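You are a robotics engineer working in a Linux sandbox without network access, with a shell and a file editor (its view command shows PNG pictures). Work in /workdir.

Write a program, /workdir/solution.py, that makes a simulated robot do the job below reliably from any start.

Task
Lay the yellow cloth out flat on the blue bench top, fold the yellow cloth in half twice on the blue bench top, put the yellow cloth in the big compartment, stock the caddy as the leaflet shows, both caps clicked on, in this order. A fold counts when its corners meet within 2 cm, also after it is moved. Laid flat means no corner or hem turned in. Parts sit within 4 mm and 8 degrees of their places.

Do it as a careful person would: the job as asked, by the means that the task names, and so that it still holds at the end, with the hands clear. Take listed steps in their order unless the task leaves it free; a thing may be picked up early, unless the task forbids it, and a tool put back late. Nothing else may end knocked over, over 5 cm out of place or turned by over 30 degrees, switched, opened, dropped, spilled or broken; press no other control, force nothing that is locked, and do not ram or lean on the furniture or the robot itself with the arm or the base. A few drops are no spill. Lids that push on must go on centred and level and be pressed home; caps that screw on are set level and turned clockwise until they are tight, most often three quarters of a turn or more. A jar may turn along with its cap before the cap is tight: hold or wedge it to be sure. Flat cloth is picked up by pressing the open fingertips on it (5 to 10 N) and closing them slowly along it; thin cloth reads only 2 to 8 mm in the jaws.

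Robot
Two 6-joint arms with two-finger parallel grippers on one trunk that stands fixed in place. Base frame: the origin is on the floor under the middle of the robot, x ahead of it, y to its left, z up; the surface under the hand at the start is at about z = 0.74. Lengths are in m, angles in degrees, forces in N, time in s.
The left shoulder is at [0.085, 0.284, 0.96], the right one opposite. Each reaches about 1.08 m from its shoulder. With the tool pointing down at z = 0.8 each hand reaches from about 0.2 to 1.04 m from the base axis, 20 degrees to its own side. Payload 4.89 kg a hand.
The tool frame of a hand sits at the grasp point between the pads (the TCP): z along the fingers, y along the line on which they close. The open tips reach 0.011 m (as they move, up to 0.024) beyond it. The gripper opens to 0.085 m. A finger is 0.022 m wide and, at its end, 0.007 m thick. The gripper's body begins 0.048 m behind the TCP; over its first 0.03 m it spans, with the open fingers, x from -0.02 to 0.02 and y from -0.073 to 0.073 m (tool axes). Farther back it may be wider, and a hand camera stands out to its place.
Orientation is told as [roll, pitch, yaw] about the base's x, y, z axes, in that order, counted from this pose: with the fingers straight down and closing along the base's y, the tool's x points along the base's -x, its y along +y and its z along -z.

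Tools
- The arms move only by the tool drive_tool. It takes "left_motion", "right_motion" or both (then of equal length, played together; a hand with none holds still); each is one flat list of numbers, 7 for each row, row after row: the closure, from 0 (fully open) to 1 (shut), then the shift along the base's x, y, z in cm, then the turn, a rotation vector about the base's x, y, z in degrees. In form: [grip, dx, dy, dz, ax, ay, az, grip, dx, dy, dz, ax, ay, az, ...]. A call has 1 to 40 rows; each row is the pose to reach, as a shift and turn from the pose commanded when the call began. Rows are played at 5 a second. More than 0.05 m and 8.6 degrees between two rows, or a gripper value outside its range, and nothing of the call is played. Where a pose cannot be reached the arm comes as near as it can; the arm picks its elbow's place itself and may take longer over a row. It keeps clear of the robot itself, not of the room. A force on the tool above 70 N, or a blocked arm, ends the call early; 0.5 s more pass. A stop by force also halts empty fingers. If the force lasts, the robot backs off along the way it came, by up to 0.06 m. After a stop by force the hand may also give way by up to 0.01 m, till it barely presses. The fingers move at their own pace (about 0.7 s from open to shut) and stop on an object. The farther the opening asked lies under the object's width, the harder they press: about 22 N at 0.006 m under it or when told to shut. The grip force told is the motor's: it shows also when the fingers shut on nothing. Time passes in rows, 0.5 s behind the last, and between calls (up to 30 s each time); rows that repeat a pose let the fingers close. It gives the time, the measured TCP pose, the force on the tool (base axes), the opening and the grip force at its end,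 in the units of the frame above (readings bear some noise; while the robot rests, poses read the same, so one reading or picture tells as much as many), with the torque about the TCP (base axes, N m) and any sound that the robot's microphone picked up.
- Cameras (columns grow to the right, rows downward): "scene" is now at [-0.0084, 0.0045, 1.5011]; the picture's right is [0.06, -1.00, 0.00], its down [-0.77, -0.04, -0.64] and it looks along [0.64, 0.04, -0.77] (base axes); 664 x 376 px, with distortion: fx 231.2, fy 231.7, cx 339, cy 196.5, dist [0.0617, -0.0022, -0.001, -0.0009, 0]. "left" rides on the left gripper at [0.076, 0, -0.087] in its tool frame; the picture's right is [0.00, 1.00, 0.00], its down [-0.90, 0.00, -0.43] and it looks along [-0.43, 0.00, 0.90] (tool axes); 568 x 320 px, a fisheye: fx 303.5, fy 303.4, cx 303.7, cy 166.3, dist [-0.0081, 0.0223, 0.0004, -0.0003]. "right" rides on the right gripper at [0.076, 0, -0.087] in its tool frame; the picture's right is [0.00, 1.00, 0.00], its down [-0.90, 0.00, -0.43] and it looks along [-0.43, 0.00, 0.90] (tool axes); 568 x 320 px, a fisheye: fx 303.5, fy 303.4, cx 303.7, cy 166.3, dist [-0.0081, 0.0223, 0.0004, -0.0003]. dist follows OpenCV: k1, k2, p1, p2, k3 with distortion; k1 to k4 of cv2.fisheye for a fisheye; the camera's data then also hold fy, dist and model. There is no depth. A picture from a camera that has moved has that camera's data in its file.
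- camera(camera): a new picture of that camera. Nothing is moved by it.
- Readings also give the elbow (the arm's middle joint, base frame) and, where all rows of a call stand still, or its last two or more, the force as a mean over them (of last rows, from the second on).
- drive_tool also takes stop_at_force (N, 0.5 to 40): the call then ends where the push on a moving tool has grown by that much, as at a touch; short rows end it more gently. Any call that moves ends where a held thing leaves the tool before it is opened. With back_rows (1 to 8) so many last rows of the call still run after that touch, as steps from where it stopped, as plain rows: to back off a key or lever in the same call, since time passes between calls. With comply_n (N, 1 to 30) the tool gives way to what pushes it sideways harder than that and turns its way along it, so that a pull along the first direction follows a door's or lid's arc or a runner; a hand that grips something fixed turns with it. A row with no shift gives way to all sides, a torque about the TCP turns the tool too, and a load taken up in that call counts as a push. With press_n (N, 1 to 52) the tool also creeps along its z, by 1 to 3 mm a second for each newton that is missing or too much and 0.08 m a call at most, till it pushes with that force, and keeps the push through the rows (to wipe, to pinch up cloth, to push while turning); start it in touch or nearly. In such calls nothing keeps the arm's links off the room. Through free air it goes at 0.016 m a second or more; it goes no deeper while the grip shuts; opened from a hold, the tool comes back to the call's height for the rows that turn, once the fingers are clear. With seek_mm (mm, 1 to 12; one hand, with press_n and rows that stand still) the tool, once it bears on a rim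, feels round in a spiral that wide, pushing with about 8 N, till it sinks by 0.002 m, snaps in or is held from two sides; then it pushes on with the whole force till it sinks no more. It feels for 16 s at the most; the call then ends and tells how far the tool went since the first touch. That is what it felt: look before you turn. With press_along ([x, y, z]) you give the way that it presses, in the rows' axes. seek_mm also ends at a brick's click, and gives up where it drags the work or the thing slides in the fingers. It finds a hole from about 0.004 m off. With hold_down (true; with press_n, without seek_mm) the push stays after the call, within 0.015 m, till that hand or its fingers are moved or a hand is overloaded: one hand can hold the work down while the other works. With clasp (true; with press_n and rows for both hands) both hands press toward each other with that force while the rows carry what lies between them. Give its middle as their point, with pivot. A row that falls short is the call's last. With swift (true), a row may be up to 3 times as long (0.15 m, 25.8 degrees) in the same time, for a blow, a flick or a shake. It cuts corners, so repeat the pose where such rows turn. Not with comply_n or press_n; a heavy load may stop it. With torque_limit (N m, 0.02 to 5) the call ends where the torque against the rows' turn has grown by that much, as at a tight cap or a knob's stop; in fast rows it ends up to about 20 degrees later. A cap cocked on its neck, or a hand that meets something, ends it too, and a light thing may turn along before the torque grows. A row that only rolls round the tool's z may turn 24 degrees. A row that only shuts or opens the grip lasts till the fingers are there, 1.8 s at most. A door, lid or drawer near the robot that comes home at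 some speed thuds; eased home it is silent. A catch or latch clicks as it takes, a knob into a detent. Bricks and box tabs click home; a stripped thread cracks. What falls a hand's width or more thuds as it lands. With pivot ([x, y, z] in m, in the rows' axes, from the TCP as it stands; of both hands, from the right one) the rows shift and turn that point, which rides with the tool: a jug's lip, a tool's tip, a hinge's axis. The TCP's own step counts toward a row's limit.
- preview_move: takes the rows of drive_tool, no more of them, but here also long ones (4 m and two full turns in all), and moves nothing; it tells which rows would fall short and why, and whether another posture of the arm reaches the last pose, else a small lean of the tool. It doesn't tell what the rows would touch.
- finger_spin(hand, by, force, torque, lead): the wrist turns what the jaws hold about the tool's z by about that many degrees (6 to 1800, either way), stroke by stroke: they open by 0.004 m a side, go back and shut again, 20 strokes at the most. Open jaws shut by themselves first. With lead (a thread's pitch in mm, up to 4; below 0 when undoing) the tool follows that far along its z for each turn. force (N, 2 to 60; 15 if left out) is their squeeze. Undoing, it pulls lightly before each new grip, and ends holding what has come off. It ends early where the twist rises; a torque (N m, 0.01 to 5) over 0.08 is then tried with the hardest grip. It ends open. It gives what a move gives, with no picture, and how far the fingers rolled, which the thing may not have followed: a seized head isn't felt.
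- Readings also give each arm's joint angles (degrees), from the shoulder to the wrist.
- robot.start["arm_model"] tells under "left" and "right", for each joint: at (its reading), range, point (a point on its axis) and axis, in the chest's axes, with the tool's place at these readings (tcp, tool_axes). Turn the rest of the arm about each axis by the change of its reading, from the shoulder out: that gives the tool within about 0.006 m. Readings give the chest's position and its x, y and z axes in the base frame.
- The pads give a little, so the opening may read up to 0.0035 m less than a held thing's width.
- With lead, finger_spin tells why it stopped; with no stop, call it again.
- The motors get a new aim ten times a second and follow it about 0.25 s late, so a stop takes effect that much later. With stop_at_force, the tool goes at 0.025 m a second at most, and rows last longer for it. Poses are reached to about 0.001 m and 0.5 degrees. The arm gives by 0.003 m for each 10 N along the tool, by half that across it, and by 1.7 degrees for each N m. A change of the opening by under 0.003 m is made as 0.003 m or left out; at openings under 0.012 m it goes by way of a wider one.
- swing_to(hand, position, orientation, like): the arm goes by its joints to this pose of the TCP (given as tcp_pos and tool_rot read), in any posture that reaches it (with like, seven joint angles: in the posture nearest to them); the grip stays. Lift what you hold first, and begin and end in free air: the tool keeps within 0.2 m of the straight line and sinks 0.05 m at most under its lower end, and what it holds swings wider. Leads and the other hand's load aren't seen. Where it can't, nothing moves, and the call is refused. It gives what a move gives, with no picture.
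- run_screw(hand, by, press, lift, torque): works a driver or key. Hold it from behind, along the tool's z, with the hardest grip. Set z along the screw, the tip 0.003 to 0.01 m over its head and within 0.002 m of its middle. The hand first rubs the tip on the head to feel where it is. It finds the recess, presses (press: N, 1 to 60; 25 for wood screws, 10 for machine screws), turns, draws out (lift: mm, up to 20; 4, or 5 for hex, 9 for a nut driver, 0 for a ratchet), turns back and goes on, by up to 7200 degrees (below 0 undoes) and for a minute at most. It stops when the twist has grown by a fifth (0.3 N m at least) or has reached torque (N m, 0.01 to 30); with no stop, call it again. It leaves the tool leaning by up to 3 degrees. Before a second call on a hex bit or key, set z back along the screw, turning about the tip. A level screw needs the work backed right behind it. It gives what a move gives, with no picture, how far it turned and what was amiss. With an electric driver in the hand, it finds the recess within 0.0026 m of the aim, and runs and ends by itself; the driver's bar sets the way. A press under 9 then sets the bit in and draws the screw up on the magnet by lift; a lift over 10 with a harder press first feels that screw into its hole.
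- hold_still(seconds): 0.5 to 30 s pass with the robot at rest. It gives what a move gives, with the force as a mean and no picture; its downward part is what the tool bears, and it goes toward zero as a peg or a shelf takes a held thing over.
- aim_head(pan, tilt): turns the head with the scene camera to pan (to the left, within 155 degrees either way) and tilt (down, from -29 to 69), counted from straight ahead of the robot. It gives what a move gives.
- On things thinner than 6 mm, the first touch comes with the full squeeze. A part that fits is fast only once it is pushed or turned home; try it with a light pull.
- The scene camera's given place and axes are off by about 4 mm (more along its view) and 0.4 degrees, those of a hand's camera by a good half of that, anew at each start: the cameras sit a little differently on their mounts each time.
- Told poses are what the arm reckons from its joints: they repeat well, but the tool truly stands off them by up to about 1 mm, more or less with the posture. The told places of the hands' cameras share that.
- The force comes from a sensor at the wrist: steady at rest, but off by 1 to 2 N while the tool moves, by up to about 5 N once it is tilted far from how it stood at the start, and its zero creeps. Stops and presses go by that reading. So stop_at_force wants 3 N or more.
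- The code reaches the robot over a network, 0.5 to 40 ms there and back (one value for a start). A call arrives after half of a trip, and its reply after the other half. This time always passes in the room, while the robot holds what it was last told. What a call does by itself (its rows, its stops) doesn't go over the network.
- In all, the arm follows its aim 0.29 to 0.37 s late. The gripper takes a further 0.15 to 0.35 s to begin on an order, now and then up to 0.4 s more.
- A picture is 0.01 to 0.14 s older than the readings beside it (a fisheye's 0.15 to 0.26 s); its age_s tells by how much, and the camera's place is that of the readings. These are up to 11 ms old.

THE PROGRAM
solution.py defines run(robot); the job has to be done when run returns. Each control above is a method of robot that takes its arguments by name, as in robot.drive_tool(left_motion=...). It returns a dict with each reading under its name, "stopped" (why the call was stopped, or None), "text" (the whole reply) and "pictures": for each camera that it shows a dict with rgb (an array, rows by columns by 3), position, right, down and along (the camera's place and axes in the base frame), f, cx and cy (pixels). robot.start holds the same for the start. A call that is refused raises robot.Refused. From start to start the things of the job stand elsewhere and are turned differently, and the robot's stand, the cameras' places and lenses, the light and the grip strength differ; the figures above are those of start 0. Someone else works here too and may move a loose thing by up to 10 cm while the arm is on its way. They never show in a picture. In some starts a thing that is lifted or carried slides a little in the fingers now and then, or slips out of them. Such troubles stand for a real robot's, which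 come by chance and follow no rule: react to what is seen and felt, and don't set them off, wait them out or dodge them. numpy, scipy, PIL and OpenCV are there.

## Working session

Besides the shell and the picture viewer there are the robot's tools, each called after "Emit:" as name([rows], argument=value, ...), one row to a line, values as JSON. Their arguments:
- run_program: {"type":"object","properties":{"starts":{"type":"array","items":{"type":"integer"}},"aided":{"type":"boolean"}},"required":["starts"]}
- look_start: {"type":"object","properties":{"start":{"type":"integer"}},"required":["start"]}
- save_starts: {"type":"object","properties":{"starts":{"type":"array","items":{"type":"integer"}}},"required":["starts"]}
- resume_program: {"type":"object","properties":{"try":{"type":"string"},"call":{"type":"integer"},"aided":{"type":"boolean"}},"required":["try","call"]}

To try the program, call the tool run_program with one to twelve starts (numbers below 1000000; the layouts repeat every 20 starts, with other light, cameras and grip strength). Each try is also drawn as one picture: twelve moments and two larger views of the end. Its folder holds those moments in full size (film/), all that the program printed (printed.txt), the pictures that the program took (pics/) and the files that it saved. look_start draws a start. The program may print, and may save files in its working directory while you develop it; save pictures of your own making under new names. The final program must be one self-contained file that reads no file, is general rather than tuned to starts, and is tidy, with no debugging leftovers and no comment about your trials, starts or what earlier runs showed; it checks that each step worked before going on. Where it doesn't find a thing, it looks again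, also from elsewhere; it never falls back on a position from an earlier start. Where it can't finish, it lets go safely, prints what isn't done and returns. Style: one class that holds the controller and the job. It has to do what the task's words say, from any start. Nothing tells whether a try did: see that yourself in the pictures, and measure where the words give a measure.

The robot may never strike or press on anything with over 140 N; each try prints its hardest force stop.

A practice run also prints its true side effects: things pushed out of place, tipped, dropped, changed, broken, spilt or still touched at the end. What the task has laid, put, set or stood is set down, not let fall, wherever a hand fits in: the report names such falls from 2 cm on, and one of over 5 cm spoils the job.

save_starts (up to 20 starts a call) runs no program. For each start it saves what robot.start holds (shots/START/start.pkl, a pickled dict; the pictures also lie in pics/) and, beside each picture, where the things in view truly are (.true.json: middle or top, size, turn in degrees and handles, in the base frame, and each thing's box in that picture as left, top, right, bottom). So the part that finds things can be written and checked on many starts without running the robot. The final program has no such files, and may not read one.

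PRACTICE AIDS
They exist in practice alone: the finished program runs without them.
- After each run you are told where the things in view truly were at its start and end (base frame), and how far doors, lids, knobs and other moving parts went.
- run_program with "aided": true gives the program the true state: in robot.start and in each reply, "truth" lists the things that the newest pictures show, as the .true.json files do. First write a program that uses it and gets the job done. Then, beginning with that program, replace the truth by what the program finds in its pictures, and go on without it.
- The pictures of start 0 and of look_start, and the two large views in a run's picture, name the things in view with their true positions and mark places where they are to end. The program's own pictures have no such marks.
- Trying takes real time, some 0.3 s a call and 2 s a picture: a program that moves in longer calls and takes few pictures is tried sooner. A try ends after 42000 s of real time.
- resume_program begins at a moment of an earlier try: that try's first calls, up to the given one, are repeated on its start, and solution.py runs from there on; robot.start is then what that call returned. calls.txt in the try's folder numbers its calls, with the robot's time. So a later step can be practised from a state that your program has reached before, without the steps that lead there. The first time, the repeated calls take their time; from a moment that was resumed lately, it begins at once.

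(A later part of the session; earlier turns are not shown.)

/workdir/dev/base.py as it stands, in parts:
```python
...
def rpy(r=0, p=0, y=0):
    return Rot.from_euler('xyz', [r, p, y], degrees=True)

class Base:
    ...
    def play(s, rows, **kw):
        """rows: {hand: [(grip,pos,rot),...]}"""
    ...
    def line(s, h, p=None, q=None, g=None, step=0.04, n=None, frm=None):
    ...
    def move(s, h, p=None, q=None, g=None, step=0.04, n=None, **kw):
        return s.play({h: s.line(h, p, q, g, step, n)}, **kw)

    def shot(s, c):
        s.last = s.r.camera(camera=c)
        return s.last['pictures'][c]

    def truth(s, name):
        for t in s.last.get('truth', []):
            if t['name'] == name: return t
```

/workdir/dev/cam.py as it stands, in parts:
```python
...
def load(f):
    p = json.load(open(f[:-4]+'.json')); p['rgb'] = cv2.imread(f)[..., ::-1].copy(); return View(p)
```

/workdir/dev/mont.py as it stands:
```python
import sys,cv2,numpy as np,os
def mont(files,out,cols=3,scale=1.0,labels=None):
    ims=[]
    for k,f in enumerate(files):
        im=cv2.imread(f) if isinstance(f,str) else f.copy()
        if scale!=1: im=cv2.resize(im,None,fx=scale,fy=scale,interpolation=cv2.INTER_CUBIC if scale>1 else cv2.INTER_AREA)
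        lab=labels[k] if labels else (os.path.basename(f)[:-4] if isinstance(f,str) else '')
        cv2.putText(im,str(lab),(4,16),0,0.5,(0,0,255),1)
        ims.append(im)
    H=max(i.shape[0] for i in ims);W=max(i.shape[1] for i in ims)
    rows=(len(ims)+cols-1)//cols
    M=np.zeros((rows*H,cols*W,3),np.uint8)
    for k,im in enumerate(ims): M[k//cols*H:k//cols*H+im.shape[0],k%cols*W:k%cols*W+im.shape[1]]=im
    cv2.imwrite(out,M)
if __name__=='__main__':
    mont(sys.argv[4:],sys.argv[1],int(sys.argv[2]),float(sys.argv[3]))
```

View /workdir/tmp/a.png

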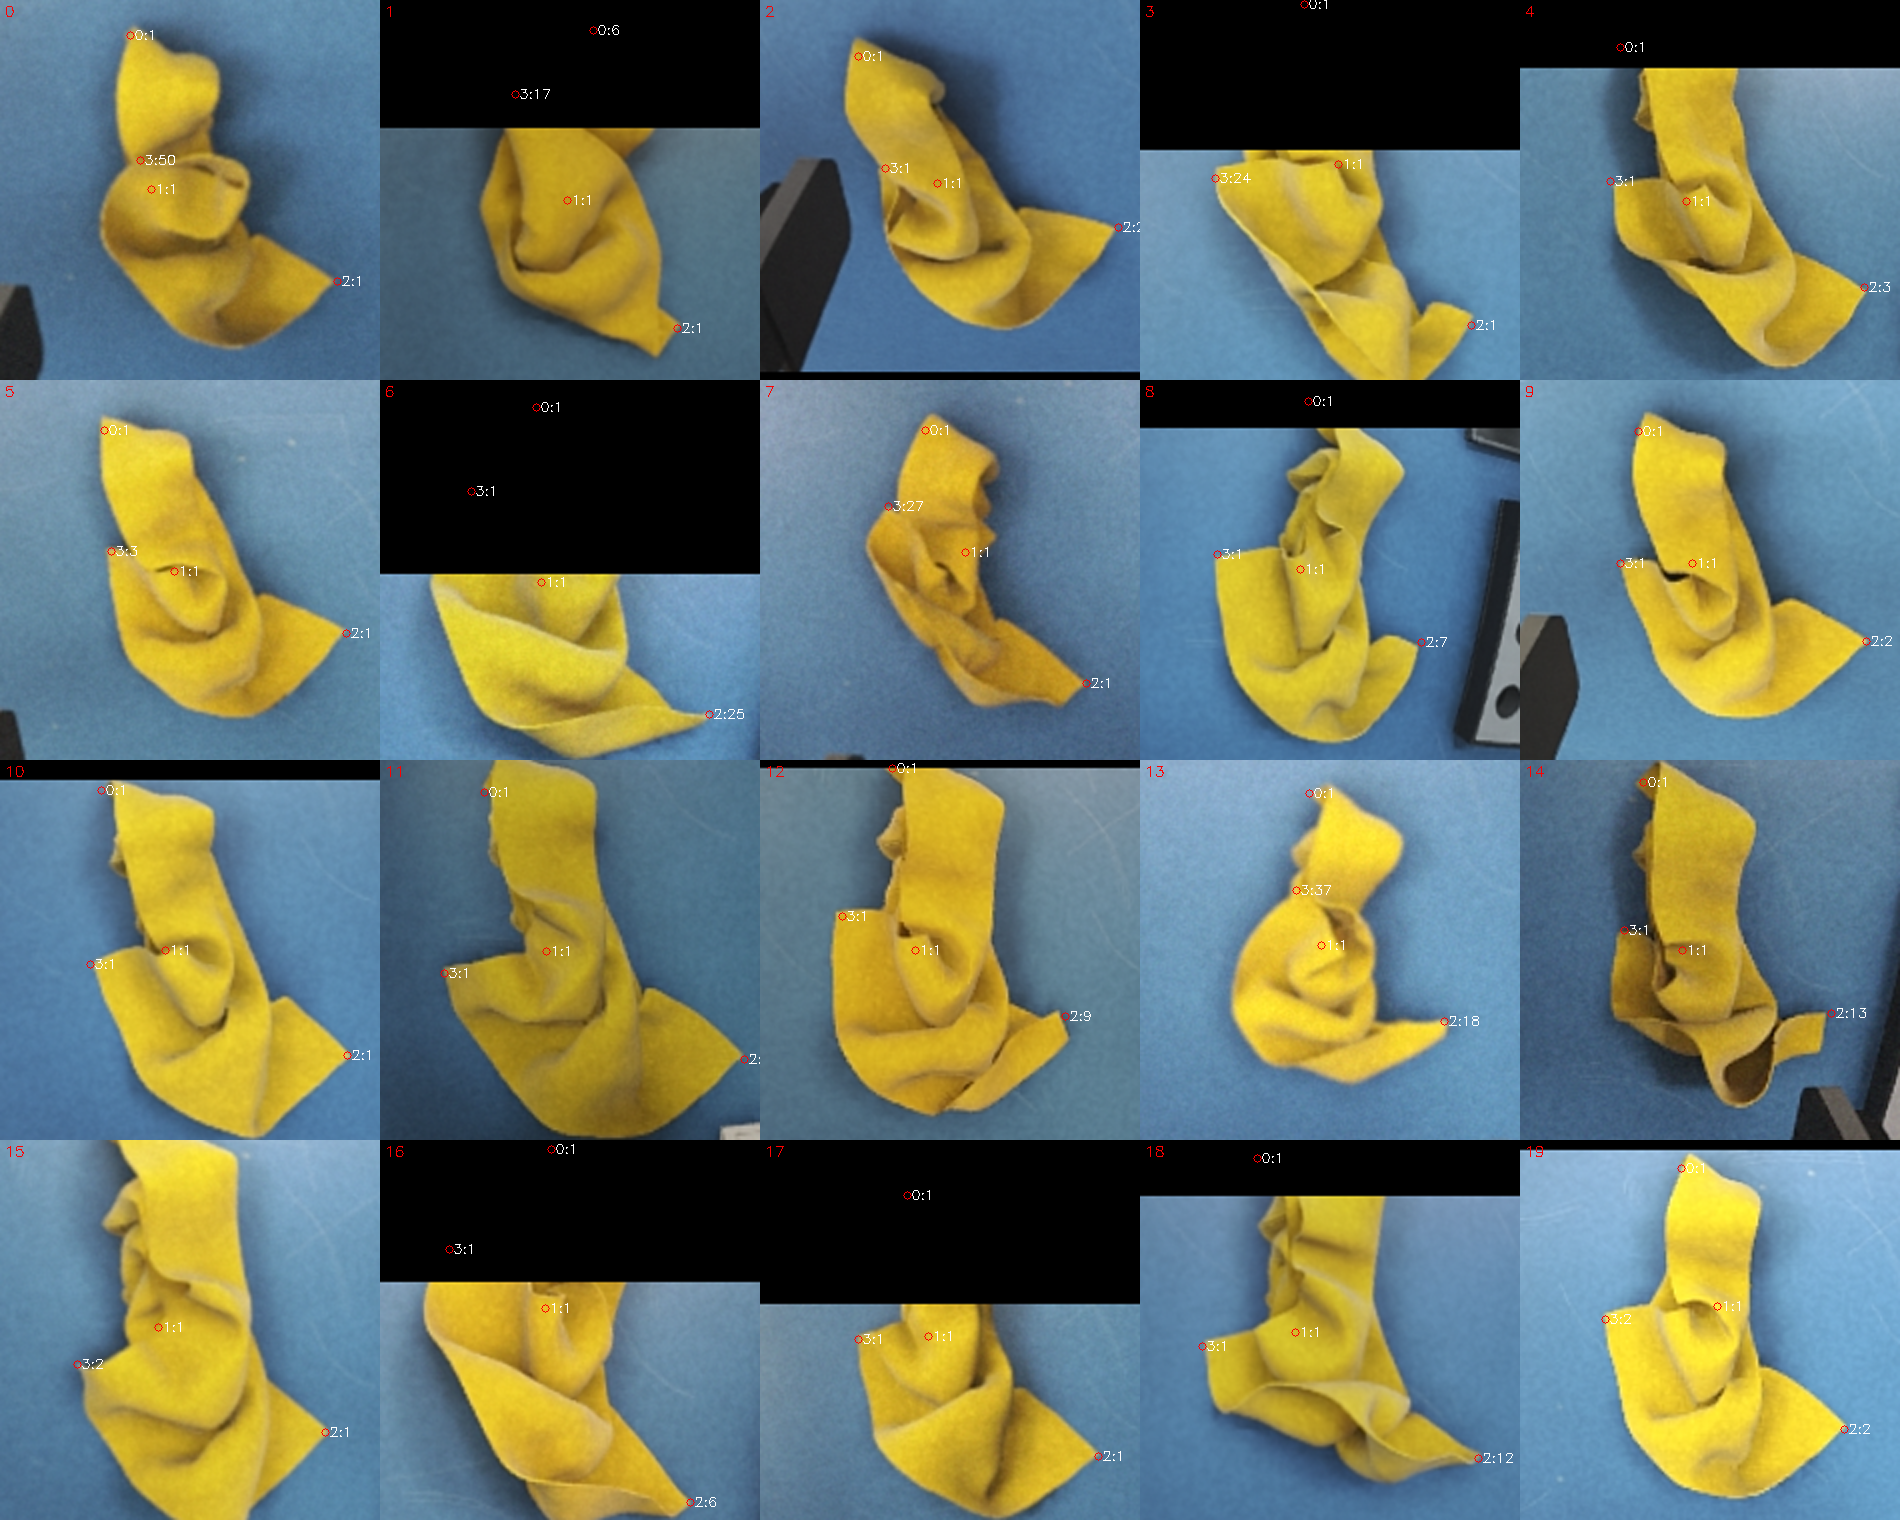

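```bash
cd /workdir
cat > dev/e3.py <<'EOF'
def cl(b):
    t=b.truth('yellow cloth')
    if t:
        c=np.array(t['own_corners'])
        print('   cloth',t['own_corners'],t['lies_open'],t['top_z'],np.round(np.linalg.norm(c-np.roll(c,1,0),axis=1),3))
    return t
def st(b,tag):
    r=b.last
    print(tag,'t',r['t'],*[(r[h+'_tcp_pos'],r[h+'_tool_rot'],'F',r[h+'_wrist_force'],r[h+'_finger_gap'],r[h+'_grasp_force']) for h in ('left','right')],(r['stopped'] or '')[:60],'wall',round(time.time()-T0,1))
def both(b,L,R,step=0.04,g=None,n=1,**kw):
    m=max(n,len(b.line('left',*L,g,step)),len(b.line('right',*R,g,step)))
    return b.play({'left':b.line('left',*L,g,step,m),'right':b.line('right',*R,g,step,m)},**kw)
def pinch(b,hands,g0):
    gs=list(np.linspace(g0,1,7))+[1,1]
    b.play({h:[(g,b.pos[h]+[0.00005*(i%2),0,0],b.rot[h]) for i,g in enumerate([g0,g0]+gs)] for h in hands},press_n=7)
def run(robot):
    global T0
    T0=time.time(); print('wall0',T0)
    b = Base(robot)
    t=cl(b)
    m=np.array(t['centre']); P={};Q={}
    for h,k in (('left',2),('right',3)):
        c=np.array(t['own_corners'][k])
        d=np.array([-0.2,-1]) if k==2 else np.array([0.6,0.8]); d=d/np.linalg.norm(d)
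        yaw=np.degrees(np.arctan2(d[1],d[0]))-90
        yaw=(yaw+90)%180-90
        P[h]=np.r_[c[:2]+d*0.015,0.77]; Q[h]=rpy(0,0,yaw)*rpy(-10 if h=='left' else 10,0,0)
        Q[h]=rpy(0,0,yaw)
    up=np.array([0,0,0.2])
    b.move('left',[0.58,b.pos['left'][1],1.08])
    both(b,(P['left']+up+[-0.05,0.03,0.08],Q['left']),(P['right']+up+[0,-0.03,0],Q['right']),g=0.5); st(b,'above')
    both(b,(P['left']+up/3,Q['left']),(P['right']+up/3,Q['right']),g=0.5); st(b,'above')
    both(b,(P['left'],Q['left']),(P['right'],Q['right'])); st(b,'low'); b.shot('scene')
    pinch(b,('left','right'),0.5); st(b,'pinch'); cl(b)
    mid=(b.pos['left']+b.pos['right'])/2
    both(b,(b.pos['left']+[0,0,0.12],None),(b.pos['right']+[0,0,0.12],None),step=0.03); st(b,'lift'); cl(b)
    ty=b.truth('blue bench top')['top']
    c=np.array([ty[0]-0.39+0.36,ty[1]-0.77+0.25,1.10]); e=np.array([0,1.,0]); I=rpy()
    both(b,(c+e*0.1,I),(c-e*0.1,I)); st(b,'up'); cl(b); b.shot('scene')
    for w in (0.24,0.26,0.27,0.28):
        both(b,(c+e*w/2,I),(c-e*w/2,I),n=2); st(b,f'w{w}'); cl(b)
        if abs(b.last['left_wrist_force'][1]-b.last['right_wrist_force'][1])>5: break
    b.shot('scene')
    w=0.26
    rows={'left':[],'right':[]}
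    for s in np.linspace(0,1,16)[1:]:
        p=c+[-0.27*s*s*0.4-0.27*s*0.6,0,0]; p[2]=1.04-(1.04-0.772)*s
        rows['left'].append((1,p+e*w/2,I)); rows['right'].append((1,p-e*w/2,I))
    c[2]=1.04
    both(b,(c+e*w/2,I),(c-e*w/2,I),n=2); cl(b)
    b.play(rows); st(b,'laid'); cl(b); b.shot('scene')
    both(b,(None,None),(None,None),g=0.6); st(b,'open'); cl(b)
    both(b,(b.pos['left']+up/2,None),(b.pos['right']+up/2,None)); cl(b)
    both(b,([0.5,0.2,1.0],None),([c[0]-0.05,c[1],1.02],rpy(0,20,0)),g=0); b.shot('right'); cl(b); b.shot('scene')
    print('wall1',time.time())
EOF
cat dev/base.py dev/e3.py > solution.py
```

```text
(no output)
```

Emit:
run_program(starts=[10,11,19,17], aided=true)

```text
start 10: the program ran to its end; ended at 31 s after 20 calls; force stops 0; side effects: none; picture: runs/004_start10/film.png
truly, at the start (base frame, m): yellow cloth middle [0.558, -0.147, 0.759], its own corners [[0.452, -0.205, 0.741], [0.56, -0.164, 0.741], [0.634, -0.028, 0.741], [0.569, -0.214, 0.741]], 26% lying open; blue bench top top [0.68, 0.27, 0.74], turned -90.0 degrees; big compartment top [0.545, 0.257, 0.748], turned -85.0 degrees; cleaning caddy middle [0.55, 0.198, 0.756], turned -85.0 degrees; spray bottle middle [0.368, 0.303, 0.794], turned -90.0 degrees; dust puffer middle [0.368, 0.242, 0.8], turned -90.0 degrees; gel pot middle [0.368, 0.054, 0.766], turned -90.0 degrees; key brush middle [0.368, 0.19, 0.785], turned -90.0 degrees; swab tube middle [0.368, 0.148, 0.783], turned -90.0 degrees; spray cap middle [0.412, 0.392, 0.752], turned 89.0 degrees; swab tube cap middle [0.301, 0.124, 0.748], turned -27.0 degrees; caddy leaflet middle [0.807, 0.306, 0.873], turned -97.0 degrees; stock tray middle [0.368, 0.2, 0.746], turned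 -90.0 degrees
truly, at the end (base frame, m): yellow cloth middle [0.452, -0.301, 0.742], its own corners [[0.576, -0.468, 0.741], [0.602, -0.176, 0.742], [0.37, -0.141, 0.743], [0.37, -0.423, 0.743]], 87% lying open; blue bench top top [0.68, 0.27, 0.74], turned -90.0 degrees; big compartment top [0.545, 0.257, 0.748], turned -85.0 degrees; cleaning caddy middle [0.55, 0.198, 0.756], turned -85.0 degrees; spray bottle middle [0.368, 0.303, 0.794], turned -90.0 degrees; dust puffer middle [0.368, 0.242, 0.8], turned -90.0 degrees; gel pot middle [0.368, 0.054, 0.766], turned -90.0 degrees; key brush middle [0.368, 0.19, 0.785], turned -90.0 degrees; swab tube middle [0.368, 0.148, 0.783], turned -90.0 degrees; spray cap middle [0.412, 0.392, 0.752], turned 89.0 degrees; swab tube cap middle [0.301, 0.124, 0.748], turned -27.0 degrees; stock tray middle [0.368, 0.2, 0.746], turned -90.0 degrees; caddy leaflet middle [0.807, 0.306, 0.873], turned -97.0 degrees
, [0.577, -0.201, 0.741]] 0.27 0.796 [0.127 0.116 0.144 0.169]
lift t 16.1 ([0.6315, -0.0425, 0.8815], [0.0, 0.0, -11.3], 'F', [0.1, 0.5, -0.1], 0.0017, 45.2) ([0.5776, -0.202, 0.8825], [-0.1, 0.1, -36.9], 'F', [0.4, -0.3, -0.3], 0.0024, 43.6)  wall 56.4
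   cloth [[0.461, -0.205, 0.745], [0.561, -0.159, 0.745], [0.64, -0.043, 0.856], [0.576, -0.202, 0.858]] 0.26 0.879 [0.161 0.11  0.179 0.171]
up t 18.2 ([0.6491, -0.1489, 1.0966], [0.1, 0.1, -0.2], 'F', [-0.8, -0.3, 0.1], 0.0017, 45.0) ([0.6496, -0.3504, 1.0983], [-0.1, 0.1, 0.1], 'F', [-0.3, -0.2, -0.3], 0.0024, 44.0)  wall 66.9
   cloth [[0.679, -0.408, 0.843], [0.609, -0.142, 0.81], [0.657, -0.148, 1.071], [0.648, -0.351, 1.074]] 0.2 1.095 [0.24  0.277 0.265 0.203]
w0.24 t 19.2 ([0.6498, -0.1289, 1.097], [0.1, 0.1, -0.2], 'F', [0.0, 0.0, -0.6], 0.0017, 44.9) ([0.6493, -0.3704, 1.0977], [-0.1, 0.1, 0.1], 'F', [0.0, 0.2, -0.1], 0.0024, 43.7)  wall 74.3
   cloth [[0.69, -0.413, 0.842], [0.644, -0.147, 0.81], [0.658, -0.128, 1.072], [0.648, -0.371, 1.073]] 0.19 1.095 [0.239 0.272 0.263 0.243]
w0.26 t 20.3 ([0.6485, -0.1204, 1.0967], [-0.2, 0.1, -0.3], 'F', [-0.2, -4.0, 0.4], 0.0017, 45.0) ([0.6495, -0.3792, 1.0974], [0.2, 0.1, 0.2], 'F', [0.3, 4.2, -0.1], 0.0024, 43.9)  wall 79.7
   cloth [[0.696, -0.412, 0.842], [0.64, -0.148, 0.811], [0.657, -0.119, 1.072], [0.648, -0.38, 1.073]] 0.16 1.094 [0.238 0.272 0.263 0.261]
   cloth [[0.695, -0.41, 0.781], [0.643, -0.146, 0.752], [0.657, -0.119, 1.012], [0.648, -0.38, 1.013]] 0.16 1.034 [0.239 0.271 0.262 0.261]
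laid t 24.9 ([0.3793, -0.1198, 0.769], [-0.3, 0.0, -0.3], 'F', [0.1, -4.4, -0.4], 0.0017, 44.4) ([0.3797, -0.3791, 0.7701], [0.2, 0.0, 0.1], 'F', [0.6, 4.8, 0.6], 0.0024, 43.7)  wall 107.7
   cloth [[0.608, -0.434, 0.741], [0.629, -0.142, 0.742], [0.388, -0.119, 0.744], [0.378, -0.38, 0.745]] 0.85 0.767 [0.236 0.293 0.242 0.261]
open t 27.2 ([0.3788, -0.1207, 0.7696], [-0.4, 0.0, -0.4], 'F', [-0.4, 1.1, 0.0], 0.0337, 0.0) ([0.3799, -0.3784, 0.7705], [0.4, 0.0, 0.0], 'F', [0.1, -0.2, 0.3], 0.0343, 0.1)  wall 118.4
   cloth [[0.608, -0.434, 0.741], [0.627, -0.142, 0.742], [0.397, -0.113, 0.743], [0.386, -0.394, 0.747]] 0.86 0.767 [0.226 0.293 0.232 0.281]
   cloth [[0.576, -0.468, 0.741], [0.602, -0.176, 0.742], [0.37, -0.141, 0.743], [0.37, -0.423, 0.743]] 0.87 0.761 [0.211 0.293 0.235 0.282]
   cloth [[0.576, -0.468, 0.741], [0.602, -0.176, 0.742], [0.37, -0.141, 0.743], [0.37, -0.423, 0.743]] 0.87 0.761 [0.211 0.293 0.235 0.282]
wall1 1798636073.1646266

start 11: the program ran to its end; ended at 35 s after 22 calls; force stops 1, the hardest at 153 N; side effects: none; picture: runs/004_start11/film.png
truly, at the start (base frame, m): yellow cloth middle [0.639, -0.174, 0.759], its own corners [[0.544, -0.226, 0.741], [0.643, -0.189, 0.741], [0.718, -0.05, 0.741], [0.657, -0.254, 0.741]], 28% lying open; blue bench top top [0.73, 0.22, 0.74], turned -90.0 degrees; big compartment top [0.604, 0.211, 0.748], turned -94.0 degrees; cleaning caddy middle [0.599, 0.152, 0.756], turned -94.0 degrees; spray bottle middle [0.395, 0.265, 0.794], turned -80.0 degrees; dust puffer middle [0.418, 0.192, 0.8], turned -90.0 degrees; gel pot middle [0.419, 0.017, 0.766], turned -169.0 degrees; key brush middle [0.413, 0.13, 0.785], turned -49.0 degrees; swab tube middle [0.361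, 0.049, 0.779], turned -46.0 degrees; spray cap middle [0.361, 0.199, 0.752], turned 162.0 degrees; swab tube cap middle [0.361, -0.003, 0.748], turned -14.0 degrees; caddy leaflet middle [0.85, 0.16, 0.873], turned -84.0 degrees; stock tray middle [0.418, 0.15, 0.746], turned -90.0 degrees
truly, at the end (base frame, m): yellow cloth middle [0.642, -0.137, 0.757], its own corners [[0.577, -0.204, 0.741], [0.699, -0.115, 0.745], [0.479, -0.127, 0.752], [0.673, -0.062, 0.741]], 29% lying open; blue bench top top [0.73, 0.22, 0.74], turned -90.0 degrees; big compartment top [0.604, 0.211, 0.748], turned -94.0 degrees; cleaning caddy middle [0.599, 0.152, 0.756], turned -94.0 degrees; spray bottle middle [0.395, 0.265, 0.794], turned -80.0 degrees; dust puffer middle [0.418, 0.192, 0.8], turned -90.0 degrees; gel pot middle [0.419, 0.017, 0.766], turned -169.0 degrees; key brush middle [0.413, 0.13, 0.785], turned -49.0 degrees; swab tube middle [0.361, 0.049, 0.779], turned -46.0 degrees; spray cap middle [0.361, 0.199, 0.752], turned 162.0 degrees; swab tube cap middle [0.361, -0.003, 0.748], turned -14.0 degrees; stock tray middle [0.418, 0.15, 0.746], turned -90.0 degrees; caddy leaflet middle [0.85, 0.16, 0.873], turned -84.0 degrees
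all 87.4
   cloth [[0.593, -0.191, 0.742], [0.729, -0.139, 0.742], [0.7, -0.138, 1.014], [0.714, -0.095, 0.785]] 0.14 1.022 [0.16  0.146 0.274 0.233]
w0.26 t 22.0 ([0.7034, -0.1288, 1.0321], [0.0, -0.1, -3.6], 'F', [0.2, -0.6, -0.1], 0.0016, 36.8) ([0.6907, -0.3848, 1.0356], [-0.2, -0.2, -10.6], 'F', [-0.2, 0.4, -0.2], 0.0, 20.2)  wall 91.4
   cloth [[0.593, -0.191, 0.742], [0.729, -0.13, 0.742], [0.699, -0.128, 1.014], [0.732, -0.083, 0.785]] 0.14 1.022 [0.181 0.149 0.274 0.236]
w0.27 t 23.1 ([0.7036, -0.1237, 1.0315], [0.0, -0.1, -3.6], 'F', [0.2, -0.4, 0.2], 0.0016, 36.8) ([0.6895, -0.3898, 1.0357], [-0.2, -0.2, -10.6], 'F', [-0.2, 0.2, 0.4], 0.0, 20.1)  wall 95.3
   cloth [[0.593, -0.191, 0.742], [0.729, -0.13, 0.741], [0.699, -0.123, 1.014], [0.735, -0.079, 0.784]] 0.14 1.022 [0.186 0.149 0.275 0.237]
w0.28 t 24.2 ([0.7038, -0.1184, 1.0317], [0.0, -0.1, -3.6], 'F', [0.1, -0.5, -0.3], 0.0016, 36.8) ([0.6899, -0.3947, 1.0357], [-0.2, -0.2, -10.6], 'F', [-0.2, 0.6, 0.3], 0.0, 20.0)  wall 99.4
   cloth [[0.593, -0.192, 0.742], [0.731, -0.125, 0.741], [0.7, -0.118, 1.014], [0.73, -0.074, 0.784]] 0.14 1.022 [0.186 0.153 0.275 0.236]
   cloth [[0.599, -0.182, 0.741], [0.746, -0.134, 0.743], [0.699, -0.128, 0.954], [0.741, -0.074, 0.744]] 0.18 0.962 [0.178 0.155 0.216 0.221]
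STOP stopped in row 15 (right hand): the force on the tool passed its limit at 153 N (the readings are from after the stop); the commanded pose is now the measured one
laid t 28.9 ([0.4858, -0.1326, 0.7658], [-0.8, -3.3, -3.5], 'F', [-1.3, 0.0, 5.0], 0.002, 36.8) ([0.474, -0.3863, 0.7641], [0.0, -2.4, -10.7], 'F', [-2.5, 1.7, 27.9], 0.0, 20.8) stopped in row 15 (right hand): the force on the tool passed wall 119.5
   cloth [[0.577, -0.204, 0.741], [0.699, -0.115, 0.745], [0.479, -0.133, 0.745], [0.673, -0.062, 0.741]] 0.28 0.813 [0.171 0.151 0.221 0.207]
open t 31.4 ([0.4864, -0.1329, 0.7661], [-0.8, -3.4, -3.4], 'F', [0.0, -0.1, -0.3], 0.034, 0.0) ([0.4745, -0.3862, 0.7641], [0.0, -2.4, -10.7], 'F', [-0.2, 0.0, -0.2], 0.034, 0.1)  wall 128.2
   cloth [[0.577, -0.204, 0.741], [0.699, -0.115, 0.745], [0.479, -0.126, 0.751], [0.673, -0.062, 0.741]] 0.29 0.813 [0.171 0.151 0.22  0.205]
   cloth [[0.577, -0.204, 0.741], [0.699, -0.115, 0.745], [0.479, -0.127, 0.752], [0.673, -0.062, 0.741]] 0.29 0.813 [0.171 0.151 0.22  0.205]
   cloth [[0.577, -0.204, 0.741], [0.699, -0.115, 0.745], [0.479, -0.127, 0.752], [0.673, -0.062, 0.741]] 0.29 0.813 [0.171 0.151 0.22  0.205]
wall1 1798636080.5155969

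start 19: the program ran to its end; ended at 28 s after 19 calls; force stops 0; side effects: none; picture: runs/004_start19/film.png
truly, at the start (base frame, m): yellow cloth middle [0.546, -0.144, 0.758], its own corners [[0.431, -0.165, 0.741], [0.531, -0.14, 0.741], [0.624, -0.04, 0.742], [0.539, -0.221, 0.742]], 26% lying open; blue bench top top [0.73, 0.32, 0.74], turned -90.0 degrees; big compartment top [0.613, 0.303, 0.748], turned -93.0 degrees; cleaning caddy middle [0.61, 0.244, 0.756], turned -93.0 degrees; spray bottle middle [0.412, 0.392, 0.794], turned -44.0 degrees; dust puffer middle [0.418, 0.292, 0.8], turned -90.0 degrees; gel pot middle [0.418, 0.104, 0.766], turned -90.0 degrees; key brush middle [0.358, 0.341, 0.781], turned 54.0 degrees; swab tube middle [0.36, 0.126, 0.779], turned -172.0 degrees; spray cap middle [0.362, 0.437, 0.752], turned 104.0 degrees; swab tube cap middle [0.358, 0.289, 0.748], turned 99.0 degrees; stock tray middle [0.418, 0.25, 0.746], turned -90.0 degrees; caddy leaflet middle [0.885, 0.255, 0.873], turned -80.0 degrees
truly, at the end (base frame, m): yellow cloth middle [0.531, -0.219, 0.745], its own corners [[0.61, -0.4, 0.741], [0.703, -0.122, 0.742], [0.42, -0.064, 0.747], [0.426, -0.324, 0.773]], 80% lying open; blue bench top top [0.73, 0.32, 0.74], turned -90.0 degrees; big compartment top [0.613, 0.303, 0.748], turned -93.0 degrees; cleaning caddy middle [0.61, 0.244, 0.756], turned -93.0 degrees; spray bottle middle [0.412, 0.392, 0.794], turned -44.0 degrees; dust puffer middle [0.418, 0.292, 0.8], turned -90.0 degrees; gel pot middle [0.418, 0.104, 0.766], turned -90.0 degrees; key brush middle [0.358, 0.341, 0.781], turned 54.0 degrees; swab tube middle [0.36, 0.126, 0.779], turned -172.0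 degrees; spray cap middle [0.362, 0.437, 0.752], turned 104.0 degrees; swab tube cap middle [0.358, 0.289, 0.748], turned 99.0 degrees; stock tray middle [0.418, 0.25, 0.746], turned -90.0 degrees; caddy leaflet middle [0.885, 0.255, 0.873], turned -80.0 degrees
.0, -36.8], 'F', [0.3, -0.4, 0.3], 0.0425, 0.1)  wall 11.9
pinch t 11.9 ([0.6216, -0.0549, 0.7652], [-0.3, 0.0, -11.3], 'F', [-0.5, -2.3, 6.1], 0.0019, 19.5) ([0.5485, -0.2088, 0.7658], [0.3, 0.1, -36.8], 'F', [0.7, 1.4, 6.8], 0.0028, 23.9)  wall 38.2
   cloth [[0.431, -0.165, 0.741], [0.531, -0.14, 0.741], [0.628, -0.056, 0.741], [0.549, -0.211, 0.74]] 0.26 0.793 [0.127 0.103 0.128 0.174]
lift t 13.4 ([0.621, -0.055, 0.8821], [-0.1, 0.2, -11.2], 'F', [-0.1, -0.9, 0.5], 0.0019, 19.8) ([0.5482, -0.2091, 0.8828], [0.0, 0.2, -36.8], 'F', [-0.2, -0.4, -0.4], 0.0028, 23.8)  wall 48.1
   cloth [[0.43, -0.164, 0.742], [0.532, -0.119, 0.741], [0.627, -0.056, 0.858], [0.549, -0.211, 0.858]] 0.26 0.874 [0.173 0.111 0.163 0.174]
up t 15.5 ([0.6991, -0.1002, 1.097], [0.1, 0.2, 0.0], 'F', [-0.4, -0.5, 0.0], 0.0015, 19.1) ([0.6992, -0.3007, 1.0966], [-0.4, -0.3, -0.1], 'F', [-0.9, -0.3, -0.4], 0.0028, 23.8)  wall 59.8
   cloth [[0.68, -0.359, 0.834], [0.693, -0.087, 0.798], [0.705, -0.1, 1.072], [0.701, -0.302, 1.072]] 0.2 1.088 [0.246 0.275 0.275 0.202]
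w0.24 t 16.6 ([0.6992, -0.081, 1.0969], [-0.2, 0.2, -0.2], 'F', [0.3, -5.6, -0.1], 0.0015, 19.7) ([0.6991, -0.3188, 1.0973], [0.1, -0.3, 0.2], 'F', [-0.4, 4.6, -0.3], 0.0037, 24.0)  wall 66.2
   cloth [[0.662, -0.365, 0.828], [0.708, -0.091, 0.798], [0.705, -0.081, 1.072], [0.701, -0.32, 1.072]] 0.13 1.088 [0.251 0.279 0.274 0.239]
   cloth [[0.675, -0.367, 0.768], [0.712, -0.094, 0.742], [0.704, -0.075, 1.012], [0.701, -0.327, 1.012]] 0.13 1.028 [0.249 0.277 0.271 0.252]
laid t 21.5 ([0.4295, -0.0745, 0.7707], [-0.7, -0.1, -0.4], 'F', [0.0, -16.7, 0.3], 0.0019, 19.9) ([0.4295, -0.3257, 0.7691], [0.6, -0.3, 0.4], 'F', [1.3, 15.8, 1.6], 0.0028, 23.7)  wall 90.7
   cloth [[0.615, -0.402, 0.741], [0.703, -0.122, 0.742], [0.435, -0.075, 0.746], [0.431, -0.327, 0.744]] 0.79 0.764 [0.199 0.294 0.272 0.252]
open t 24.4 ([0.4289, -0.077, 0.7716], [-1.4, -0.3, -1.0], 'F', [0.6, -0.6, 0.5], 0.0335, 0.1) ([0.4301, -0.323, 0.7696], [1.3, -0.3, 0.8], 'F', [0.1, -0.6, 0.5], 0.0335, 0.1)  wall 105.8
   cloth [[0.609, -0.401, 0.741], [0.703, -0.122, 0.742], [0.421, -0.065, 0.751], [0.437, -0.326, 0.747]] 0.8 0.766 [0.188 0.294 0.288 0.262]
   cloth [[0.61, -0.4, 0.741], [0.703, -0.122, 0.742], [0.42, -0.064, 0.747], [0.426, -0.323, 0.773]] 0.8 0.779 [0.202 0.293 0.289 0.26 ]
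   cloth [[0.61, -0.4, 0.741], [0.703, -0.122, 0.742], [0.42, -0.064, 0.747], [0.426, -0.324, 0.773]] 0.8 0.779 [0.202 0.293 0.289 0.261]
wall1 1798636060.6704478

start 17: the program ran to its end; ended at 30 s after 21 calls; force stops 0; side effects: none; picture: runs/004_start17/film.png
truly, at the start (base frame, m): yellow cloth middle [0.445, -0.169, 0.76], its own corners [[0.341, -0.201, 0.741], [0.446, -0.187, 0.741], [0.534, -0.067, 0.741], [0.445, -0.237, 0.741]], 24% lying open; blue bench top top [0.68, 0.27, 0.74], turned -90.0 degrees; big compartment top [0.568, 0.163, 0.748], turned 88.0 degrees; cleaning caddy middle [0.57, 0.222, 0.756], turned 88.0 degrees; spray bottle middle [0.304, 0.215, 0.79], turned -81.0 degrees; dust puffer middle [0.366, 0.289, 0.8], turned -107.0 degrees; gel pot middle [0.368, 0.054, 0.766], turned -90.0 degrees; key brush middle [0.336, 0.392, 0.781], turned -57.0 degrees; swab tube middle [0.368, 0.148, 0.783], turned -90.0 degrees; spray cap middle [0.368, 0.35, 0.756], turned -90.0 degrees; swab tube cap middle [0.427, 0.15, 0.748], turned 130.0 degrees; caddy leaflet middle [0.8, 0.25, 0.873], turned -89.0 degrees; stock tray middle [0.368, 0.2, 0.746], turned -90.0 degrees
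truly, at the end (base frame, m): yellow cloth middle [0.463, -0.267, 0.743], its own corners [[0.566, -0.444, 0.741], [0.62, -0.153, 0.741], [0.38, -0.111, 0.774], [0.396, -0.384, 0.743]], 80% lying open; blue bench top top [0.68, 0.27, 0.74], turned -90.0 degrees; big compartment top [0.568, 0.163, 0.748], turned 88.0 degrees; cleaning caddy middle [0.57, 0.222, 0.756], turned 88.0 degrees; spray bottle middle [0.304, 0.215, 0.79], turned -81.0 degrees; dust puffer middle [0.366, 0.289, 0.8], turned -107.0 degrees; gel pot middle [0.368, 0.054, 0.766], turned -90.0 degrees; key brush middle [0.336, 0.392, 0.781], turned -57.0 degrees; swab tube middle [0.368, 0.148, 0.783], turned -90.0 degrees; spray cap middle [0.368, 0.35, 0.756], turned -90.0 degrees; swab tube cap middle [0.427, 0.15, 0.748], turned 130.0 degrees; stock tray middle [0.368, 0.2, 0.746], turned -90.0 degrees; caddy leaflet middle [0.8, 0.25, 0.873], turned -89.0 degrees
438, -0.238, 0.859]] 0.26 0.875 [0.156 0.112 0.168 0.184]
up t 16.1 ([0.6497, -0.1492, 1.0968], [0.0, 0.4, -0.2], 'F', [0.0, 0.3, -0.8], 0.0019, 30.8) ([0.6499, -0.3505, 1.0976], [-0.1, 0.0, -0.1], 'F', [-0.7, 0.7, -0.3], 0.0015, 31.2)  wall 58.6
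   cloth [[0.673, -0.411, 0.874], [0.59, -0.158, 0.815], [0.656, -0.149, 1.072], [0.646, -0.37, 1.073]] 0.22 1.088 [0.205 0.273 0.265 0.221]
w0.24 t 17.2 ([0.6496, -0.1294, 1.0966], [-0.1, 0.4, -0.2], 'F', [0.0, -0.7, -0.4], 0.0019, 30.7) ([0.6492, -0.3702, 1.0975], [-0.1, 0.0, -0.1], 'F', [-0.1, 1.7, 0.1], 0.0015, 30.7)  wall 64.1
   cloth [[0.658, -0.411, 0.867], [0.603, -0.153, 0.814], [0.656, -0.129, 1.072], [0.648, -0.388, 1.069]] 0.2 1.087 [0.204 0.269 0.264 0.259]
w0.26 t 18.3 ([0.6495, -0.1195, 1.0969], [-0.1, 0.4, -0.3], 'F', [0.5, -2.0, -0.5], 0.0019, 30.7) ([0.6499, -0.3797, 1.0975], [0.0, 0.0, -0.2], 'F', [-0.5, 2.3, -0.3], 0.0015, 31.0)  wall 69.4
   cloth [[0.65, -0.429, 0.863], [0.625, -0.154, 0.814], [0.656, -0.12, 1.072], [0.663, -0.386, 1.061]] 0.16 1.087 [0.203 0.28  0.262 0.266]
w0.27 t 19.4 ([0.6495, -0.1164, 1.0965], [-0.4, 0.4, -0.5], 'F', [-0.2, -6.9, -0.7], 0.0019, 30.7) ([0.6498, -0.3833, 1.0974], [0.3, -0.1, -0.2], 'F', [0.2, 7.1, 0.2], 0.0015, 31.0)  wall 74.2
   cloth [[0.653, -0.429, 0.863], [0.646, -0.155, 0.819], [0.656, -0.116, 1.072], [0.664, -0.384, 1.063]] 0.13 1.088 [0.205 0.278 0.256 0.268]
   cloth [[0.658, -0.424, 0.804], [0.623, -0.153, 0.755], [0.656, -0.12, 1.013], [0.661, -0.386, 0.999]] 0.18 1.028 [0.199 0.278 0.262 0.266]
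laid t 24.2 ([0.3801, -0.1193, 0.7697], [-0.1, 0.3, -0.3], 'F', [0.3, -1.4, 0.7], 0.0019, 30.5) ([0.3791, -0.3798, 0.7705], [0.0, -0.1, -0.2], 'F', [0.0, 2.5, 0.3], 0.0015, 30.9)  wall 97.2
   cloth [[0.567, -0.444, 0.741], [0.621, -0.153, 0.741], [0.387, -0.12, 0.745], [0.394, -0.386, 0.743]] 0.79 0.761 [0.182 0.296 0.236 0.266]
open t 25.7 ([0.3798, -0.1193, 0.7685], [0.4, 0.3, -0.3], 'F', [0.7, -0.2, 0.2], 0.034, 0.1) ([0.3792, -0.3797, 0.7705], [0.0, -0.1, -0.2], 'F', [-0.1, 0.9, 0.4], 0.0337, 0.1)  wall 103.9
   cloth [[0.566, -0.444, 0.741], [0.62, -0.153, 0.741], [0.384, -0.11, 0.764], [0.394, -0.383, 0.742]] 0.79 0.768 [0.182 0.296 0.241 0.274]
   cloth [[0.566, -0.444, 0.741], [0.62, -0.153, 0.741], [0.38, -0.111, 0.774], [0.396, -0.384, 0.743]] 0.8 0.776 [0.18  0.296 0.246 0.275]
   cloth [[0.566, -0.444, 0.741], [0.62, -0.153, 0.741], [0.38, -0.111, 0.774], [0.396, -0.384, 0.743]] 0.8 0.776 [0.18  0.296 0.246 0.275]
wall1 1798636057.705248
```

```bash
cd /workdir; ls runs; grep wall[01] runs/*/printed.txt
```

```text
002_start0
003_start0
004_start10
004_start11
004_start17
004_start19
runs/004_start10/printed.txt:wall0 1798635944.521354
runs/004_start10/printed.txt:wall1 1798636073.1646266
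runs/004_start11/printed.txt:wall0 1798635944.523976
runs/004_start11/printed.txt:wall1 1798636080.5155969
runs/004_start17/printed.txt:wall0 1798635944.5295098
runs/004_start17/printed.txt:wall1 1798636057.705248
runs/004_start19/printed.txt:wall0 1798635944.521319
runs/004_start19/printed.txt:wall1 1798636060.6704478
```

```bash
cd /workdir; head -16 runs/004_start11/printed.txt | cut -c1-330; cat runs/004_start11/calls.txt | head -12; python3 dev/mont.py tmp/a.png 3 1.0 $(for s in 10 19 17; do ls runs/004_start$s/pics/*.png | tail -n 5 | sed -n '2p;3p;4p'; done)
```

```text
wall0 1798635944.523976
   cloth [[0.544, -0.226, 0.741], [0.643, -0.189, 0.741], [0.718, -0.05, 0.741], [0.657, -0.254, 0.741]] 0.28 0.803 [0.116 0.106 0.158 0.213]
above t 3.9 ([0.6654, -0.0349, 1.0502], [0.2, 0.0, -11.3], 'F', [0.0, -0.4, 0.1], 0.042, 0.0) ([0.6659, -0.272, 0.9707], [0.2, 0.2, -36.7], 'F', [-0.3, 0.4, 0.3], 0.0428, 0.2)  wall 6.3
above t 5.8 ([0.715, -0.0652, 0.8367], [0.2, -0.1, -11.3], 'F', [-0.2, 0.3, 0.7], 0.042, 0.0) ([0.6658, -0.2419, 0.8366], [0.1, 0.1, -36.6], 'F', [-0.1, -0.4, 0.4], 0.0428, 0.0)  wall 9.1
low t 6.9 ([0.7149, -0.0651, 0.7708], [0.2, -0.1, -11.3], 'F', [0.0, -0.4, 0.6], 0.042, 0.0) ([0.6661, -0.2417, 0.7704], [0.1, 0.1, -36.6], 'F', [-0.9, -0.5, 0.1], 0.0428, 0.1)  wall 12.9
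pinch t 16.5 ([0.7155, -0.065, 0.7686], [-0.3, -0.2, -11.3], 'F', [-0.2, -1.4, 6.8], 0.0068, 9.0) ([0.6664, -0.2415, 0.7655], [0.1, -0.2, -37.1], 'F', [1.3, 0.0, 6.5], 0.0072, 4.5)  wall 65.8
   cloth [[0.543, -0.226, 0.741], [0.642, -0.19, 0.741], [0.714, -0.063, 0.748], [0.677, -0.258, 0.741]] 0.28 0.801 [0.138 0.105 0.146 0.199]
STOP stopped in row 4 (right hand): the held thing left the tool; the commanded pose is now the measured one
lift t 18.0 ([0.7152, -0.0647, 0.8774], [-0.2, 0.1, -11.3], 'F', [-0.1, -0.3, -0.5], 0.0016, 36.6) ([0.6658, -0.2416, 0.8755], [0.0, -0.1, -37.1], 'F', [-0.4, 0.4, 0.0], 0.0, 20.0) stopped in row 4 (right hand): the held thing left the tool; wall 74.5
   cloth [[0.553, -0.205, 0.745], [0.65, -0.188, 0.743], [0.711, -0.064, 0.86], [0.709, -0.235, 0.744]] 0.28 0.868 [0.159 0.098 0.181 0.207]
up t 19.7 ([0.7029, -0.1588, 1.0322], [0.0, -0.2, -3.6], 'F', [0.9, -0.1, 0.0], 0.0016, 37.3) ([0.6894, -0.3552, 1.0361], [-0.1, -0.2, -10.6], 'F', [-0.5, 0.1, 0.0], 0.0, 20.4)  wall 82.1
   cloth [[0.598, -0.186, 0.741], [0.728, -0.145, 0.742], [0.699, -0.158, 1.015], [0.764, -0.116, 0.786]] 0.13 1.023 [0.186 0.136 0.275 0.242]
w0.24 t 20.9 ([0.7038, -0.1383, 1.0317], [0.0, -0.1, -3.6], 'F', [0.0, -0.5, -0.6], 0.0016, 36.9) ([0.6899, -0.3748, 1.0357], [-0.2, -0.2, -10.6], 'F', [-0.3, 0.8, 0.1], 0.0, 20.1)  wall 87.4
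   cloth [[0.593, -0.191, 0.742], [0.729, -0.139, 0.742], [0.7, -0.138, 1.014], [0.714, -0.095, 0.785]] 0.14 1.022 [0.16  0.146 0.274 0.233]
w0.26 t 22.0 ([0.7034, -0.1288, 1.0321], [0.0, -0.1, -3.6], 'F', [0.2, -0.6, -0.1], 0.0016, 36.8) ([0.6907, -0.3848, 1.0356], [-0.2, -0.2, -10.6], 'F', [-0.2, 0.4, -0.2], 0.0, 20.2)  wall 91.4
   cloth [[0.593, -0.191, 0.742], [0.729, -0.13, 0.742], [0.699, -0.128, 1.014], [0.732, -0.083, 0.785]] 0.14 1.022 [0.181 0.149 0.274 0.236]
1 1.4 s drive_tool
2 3.9 s drive_tool
3 5.8 s drive_tool
4 6.9 s drive_tool
5 6.9 s camera
6 16.5 s drive_tool
7 18.0 s drive_tool
8 19.7 s drive_tool
9 19.7 s camera
10 20.9 s drive_tool
11 22.0 s drive_tool
12 23.1 s drive_tool
```

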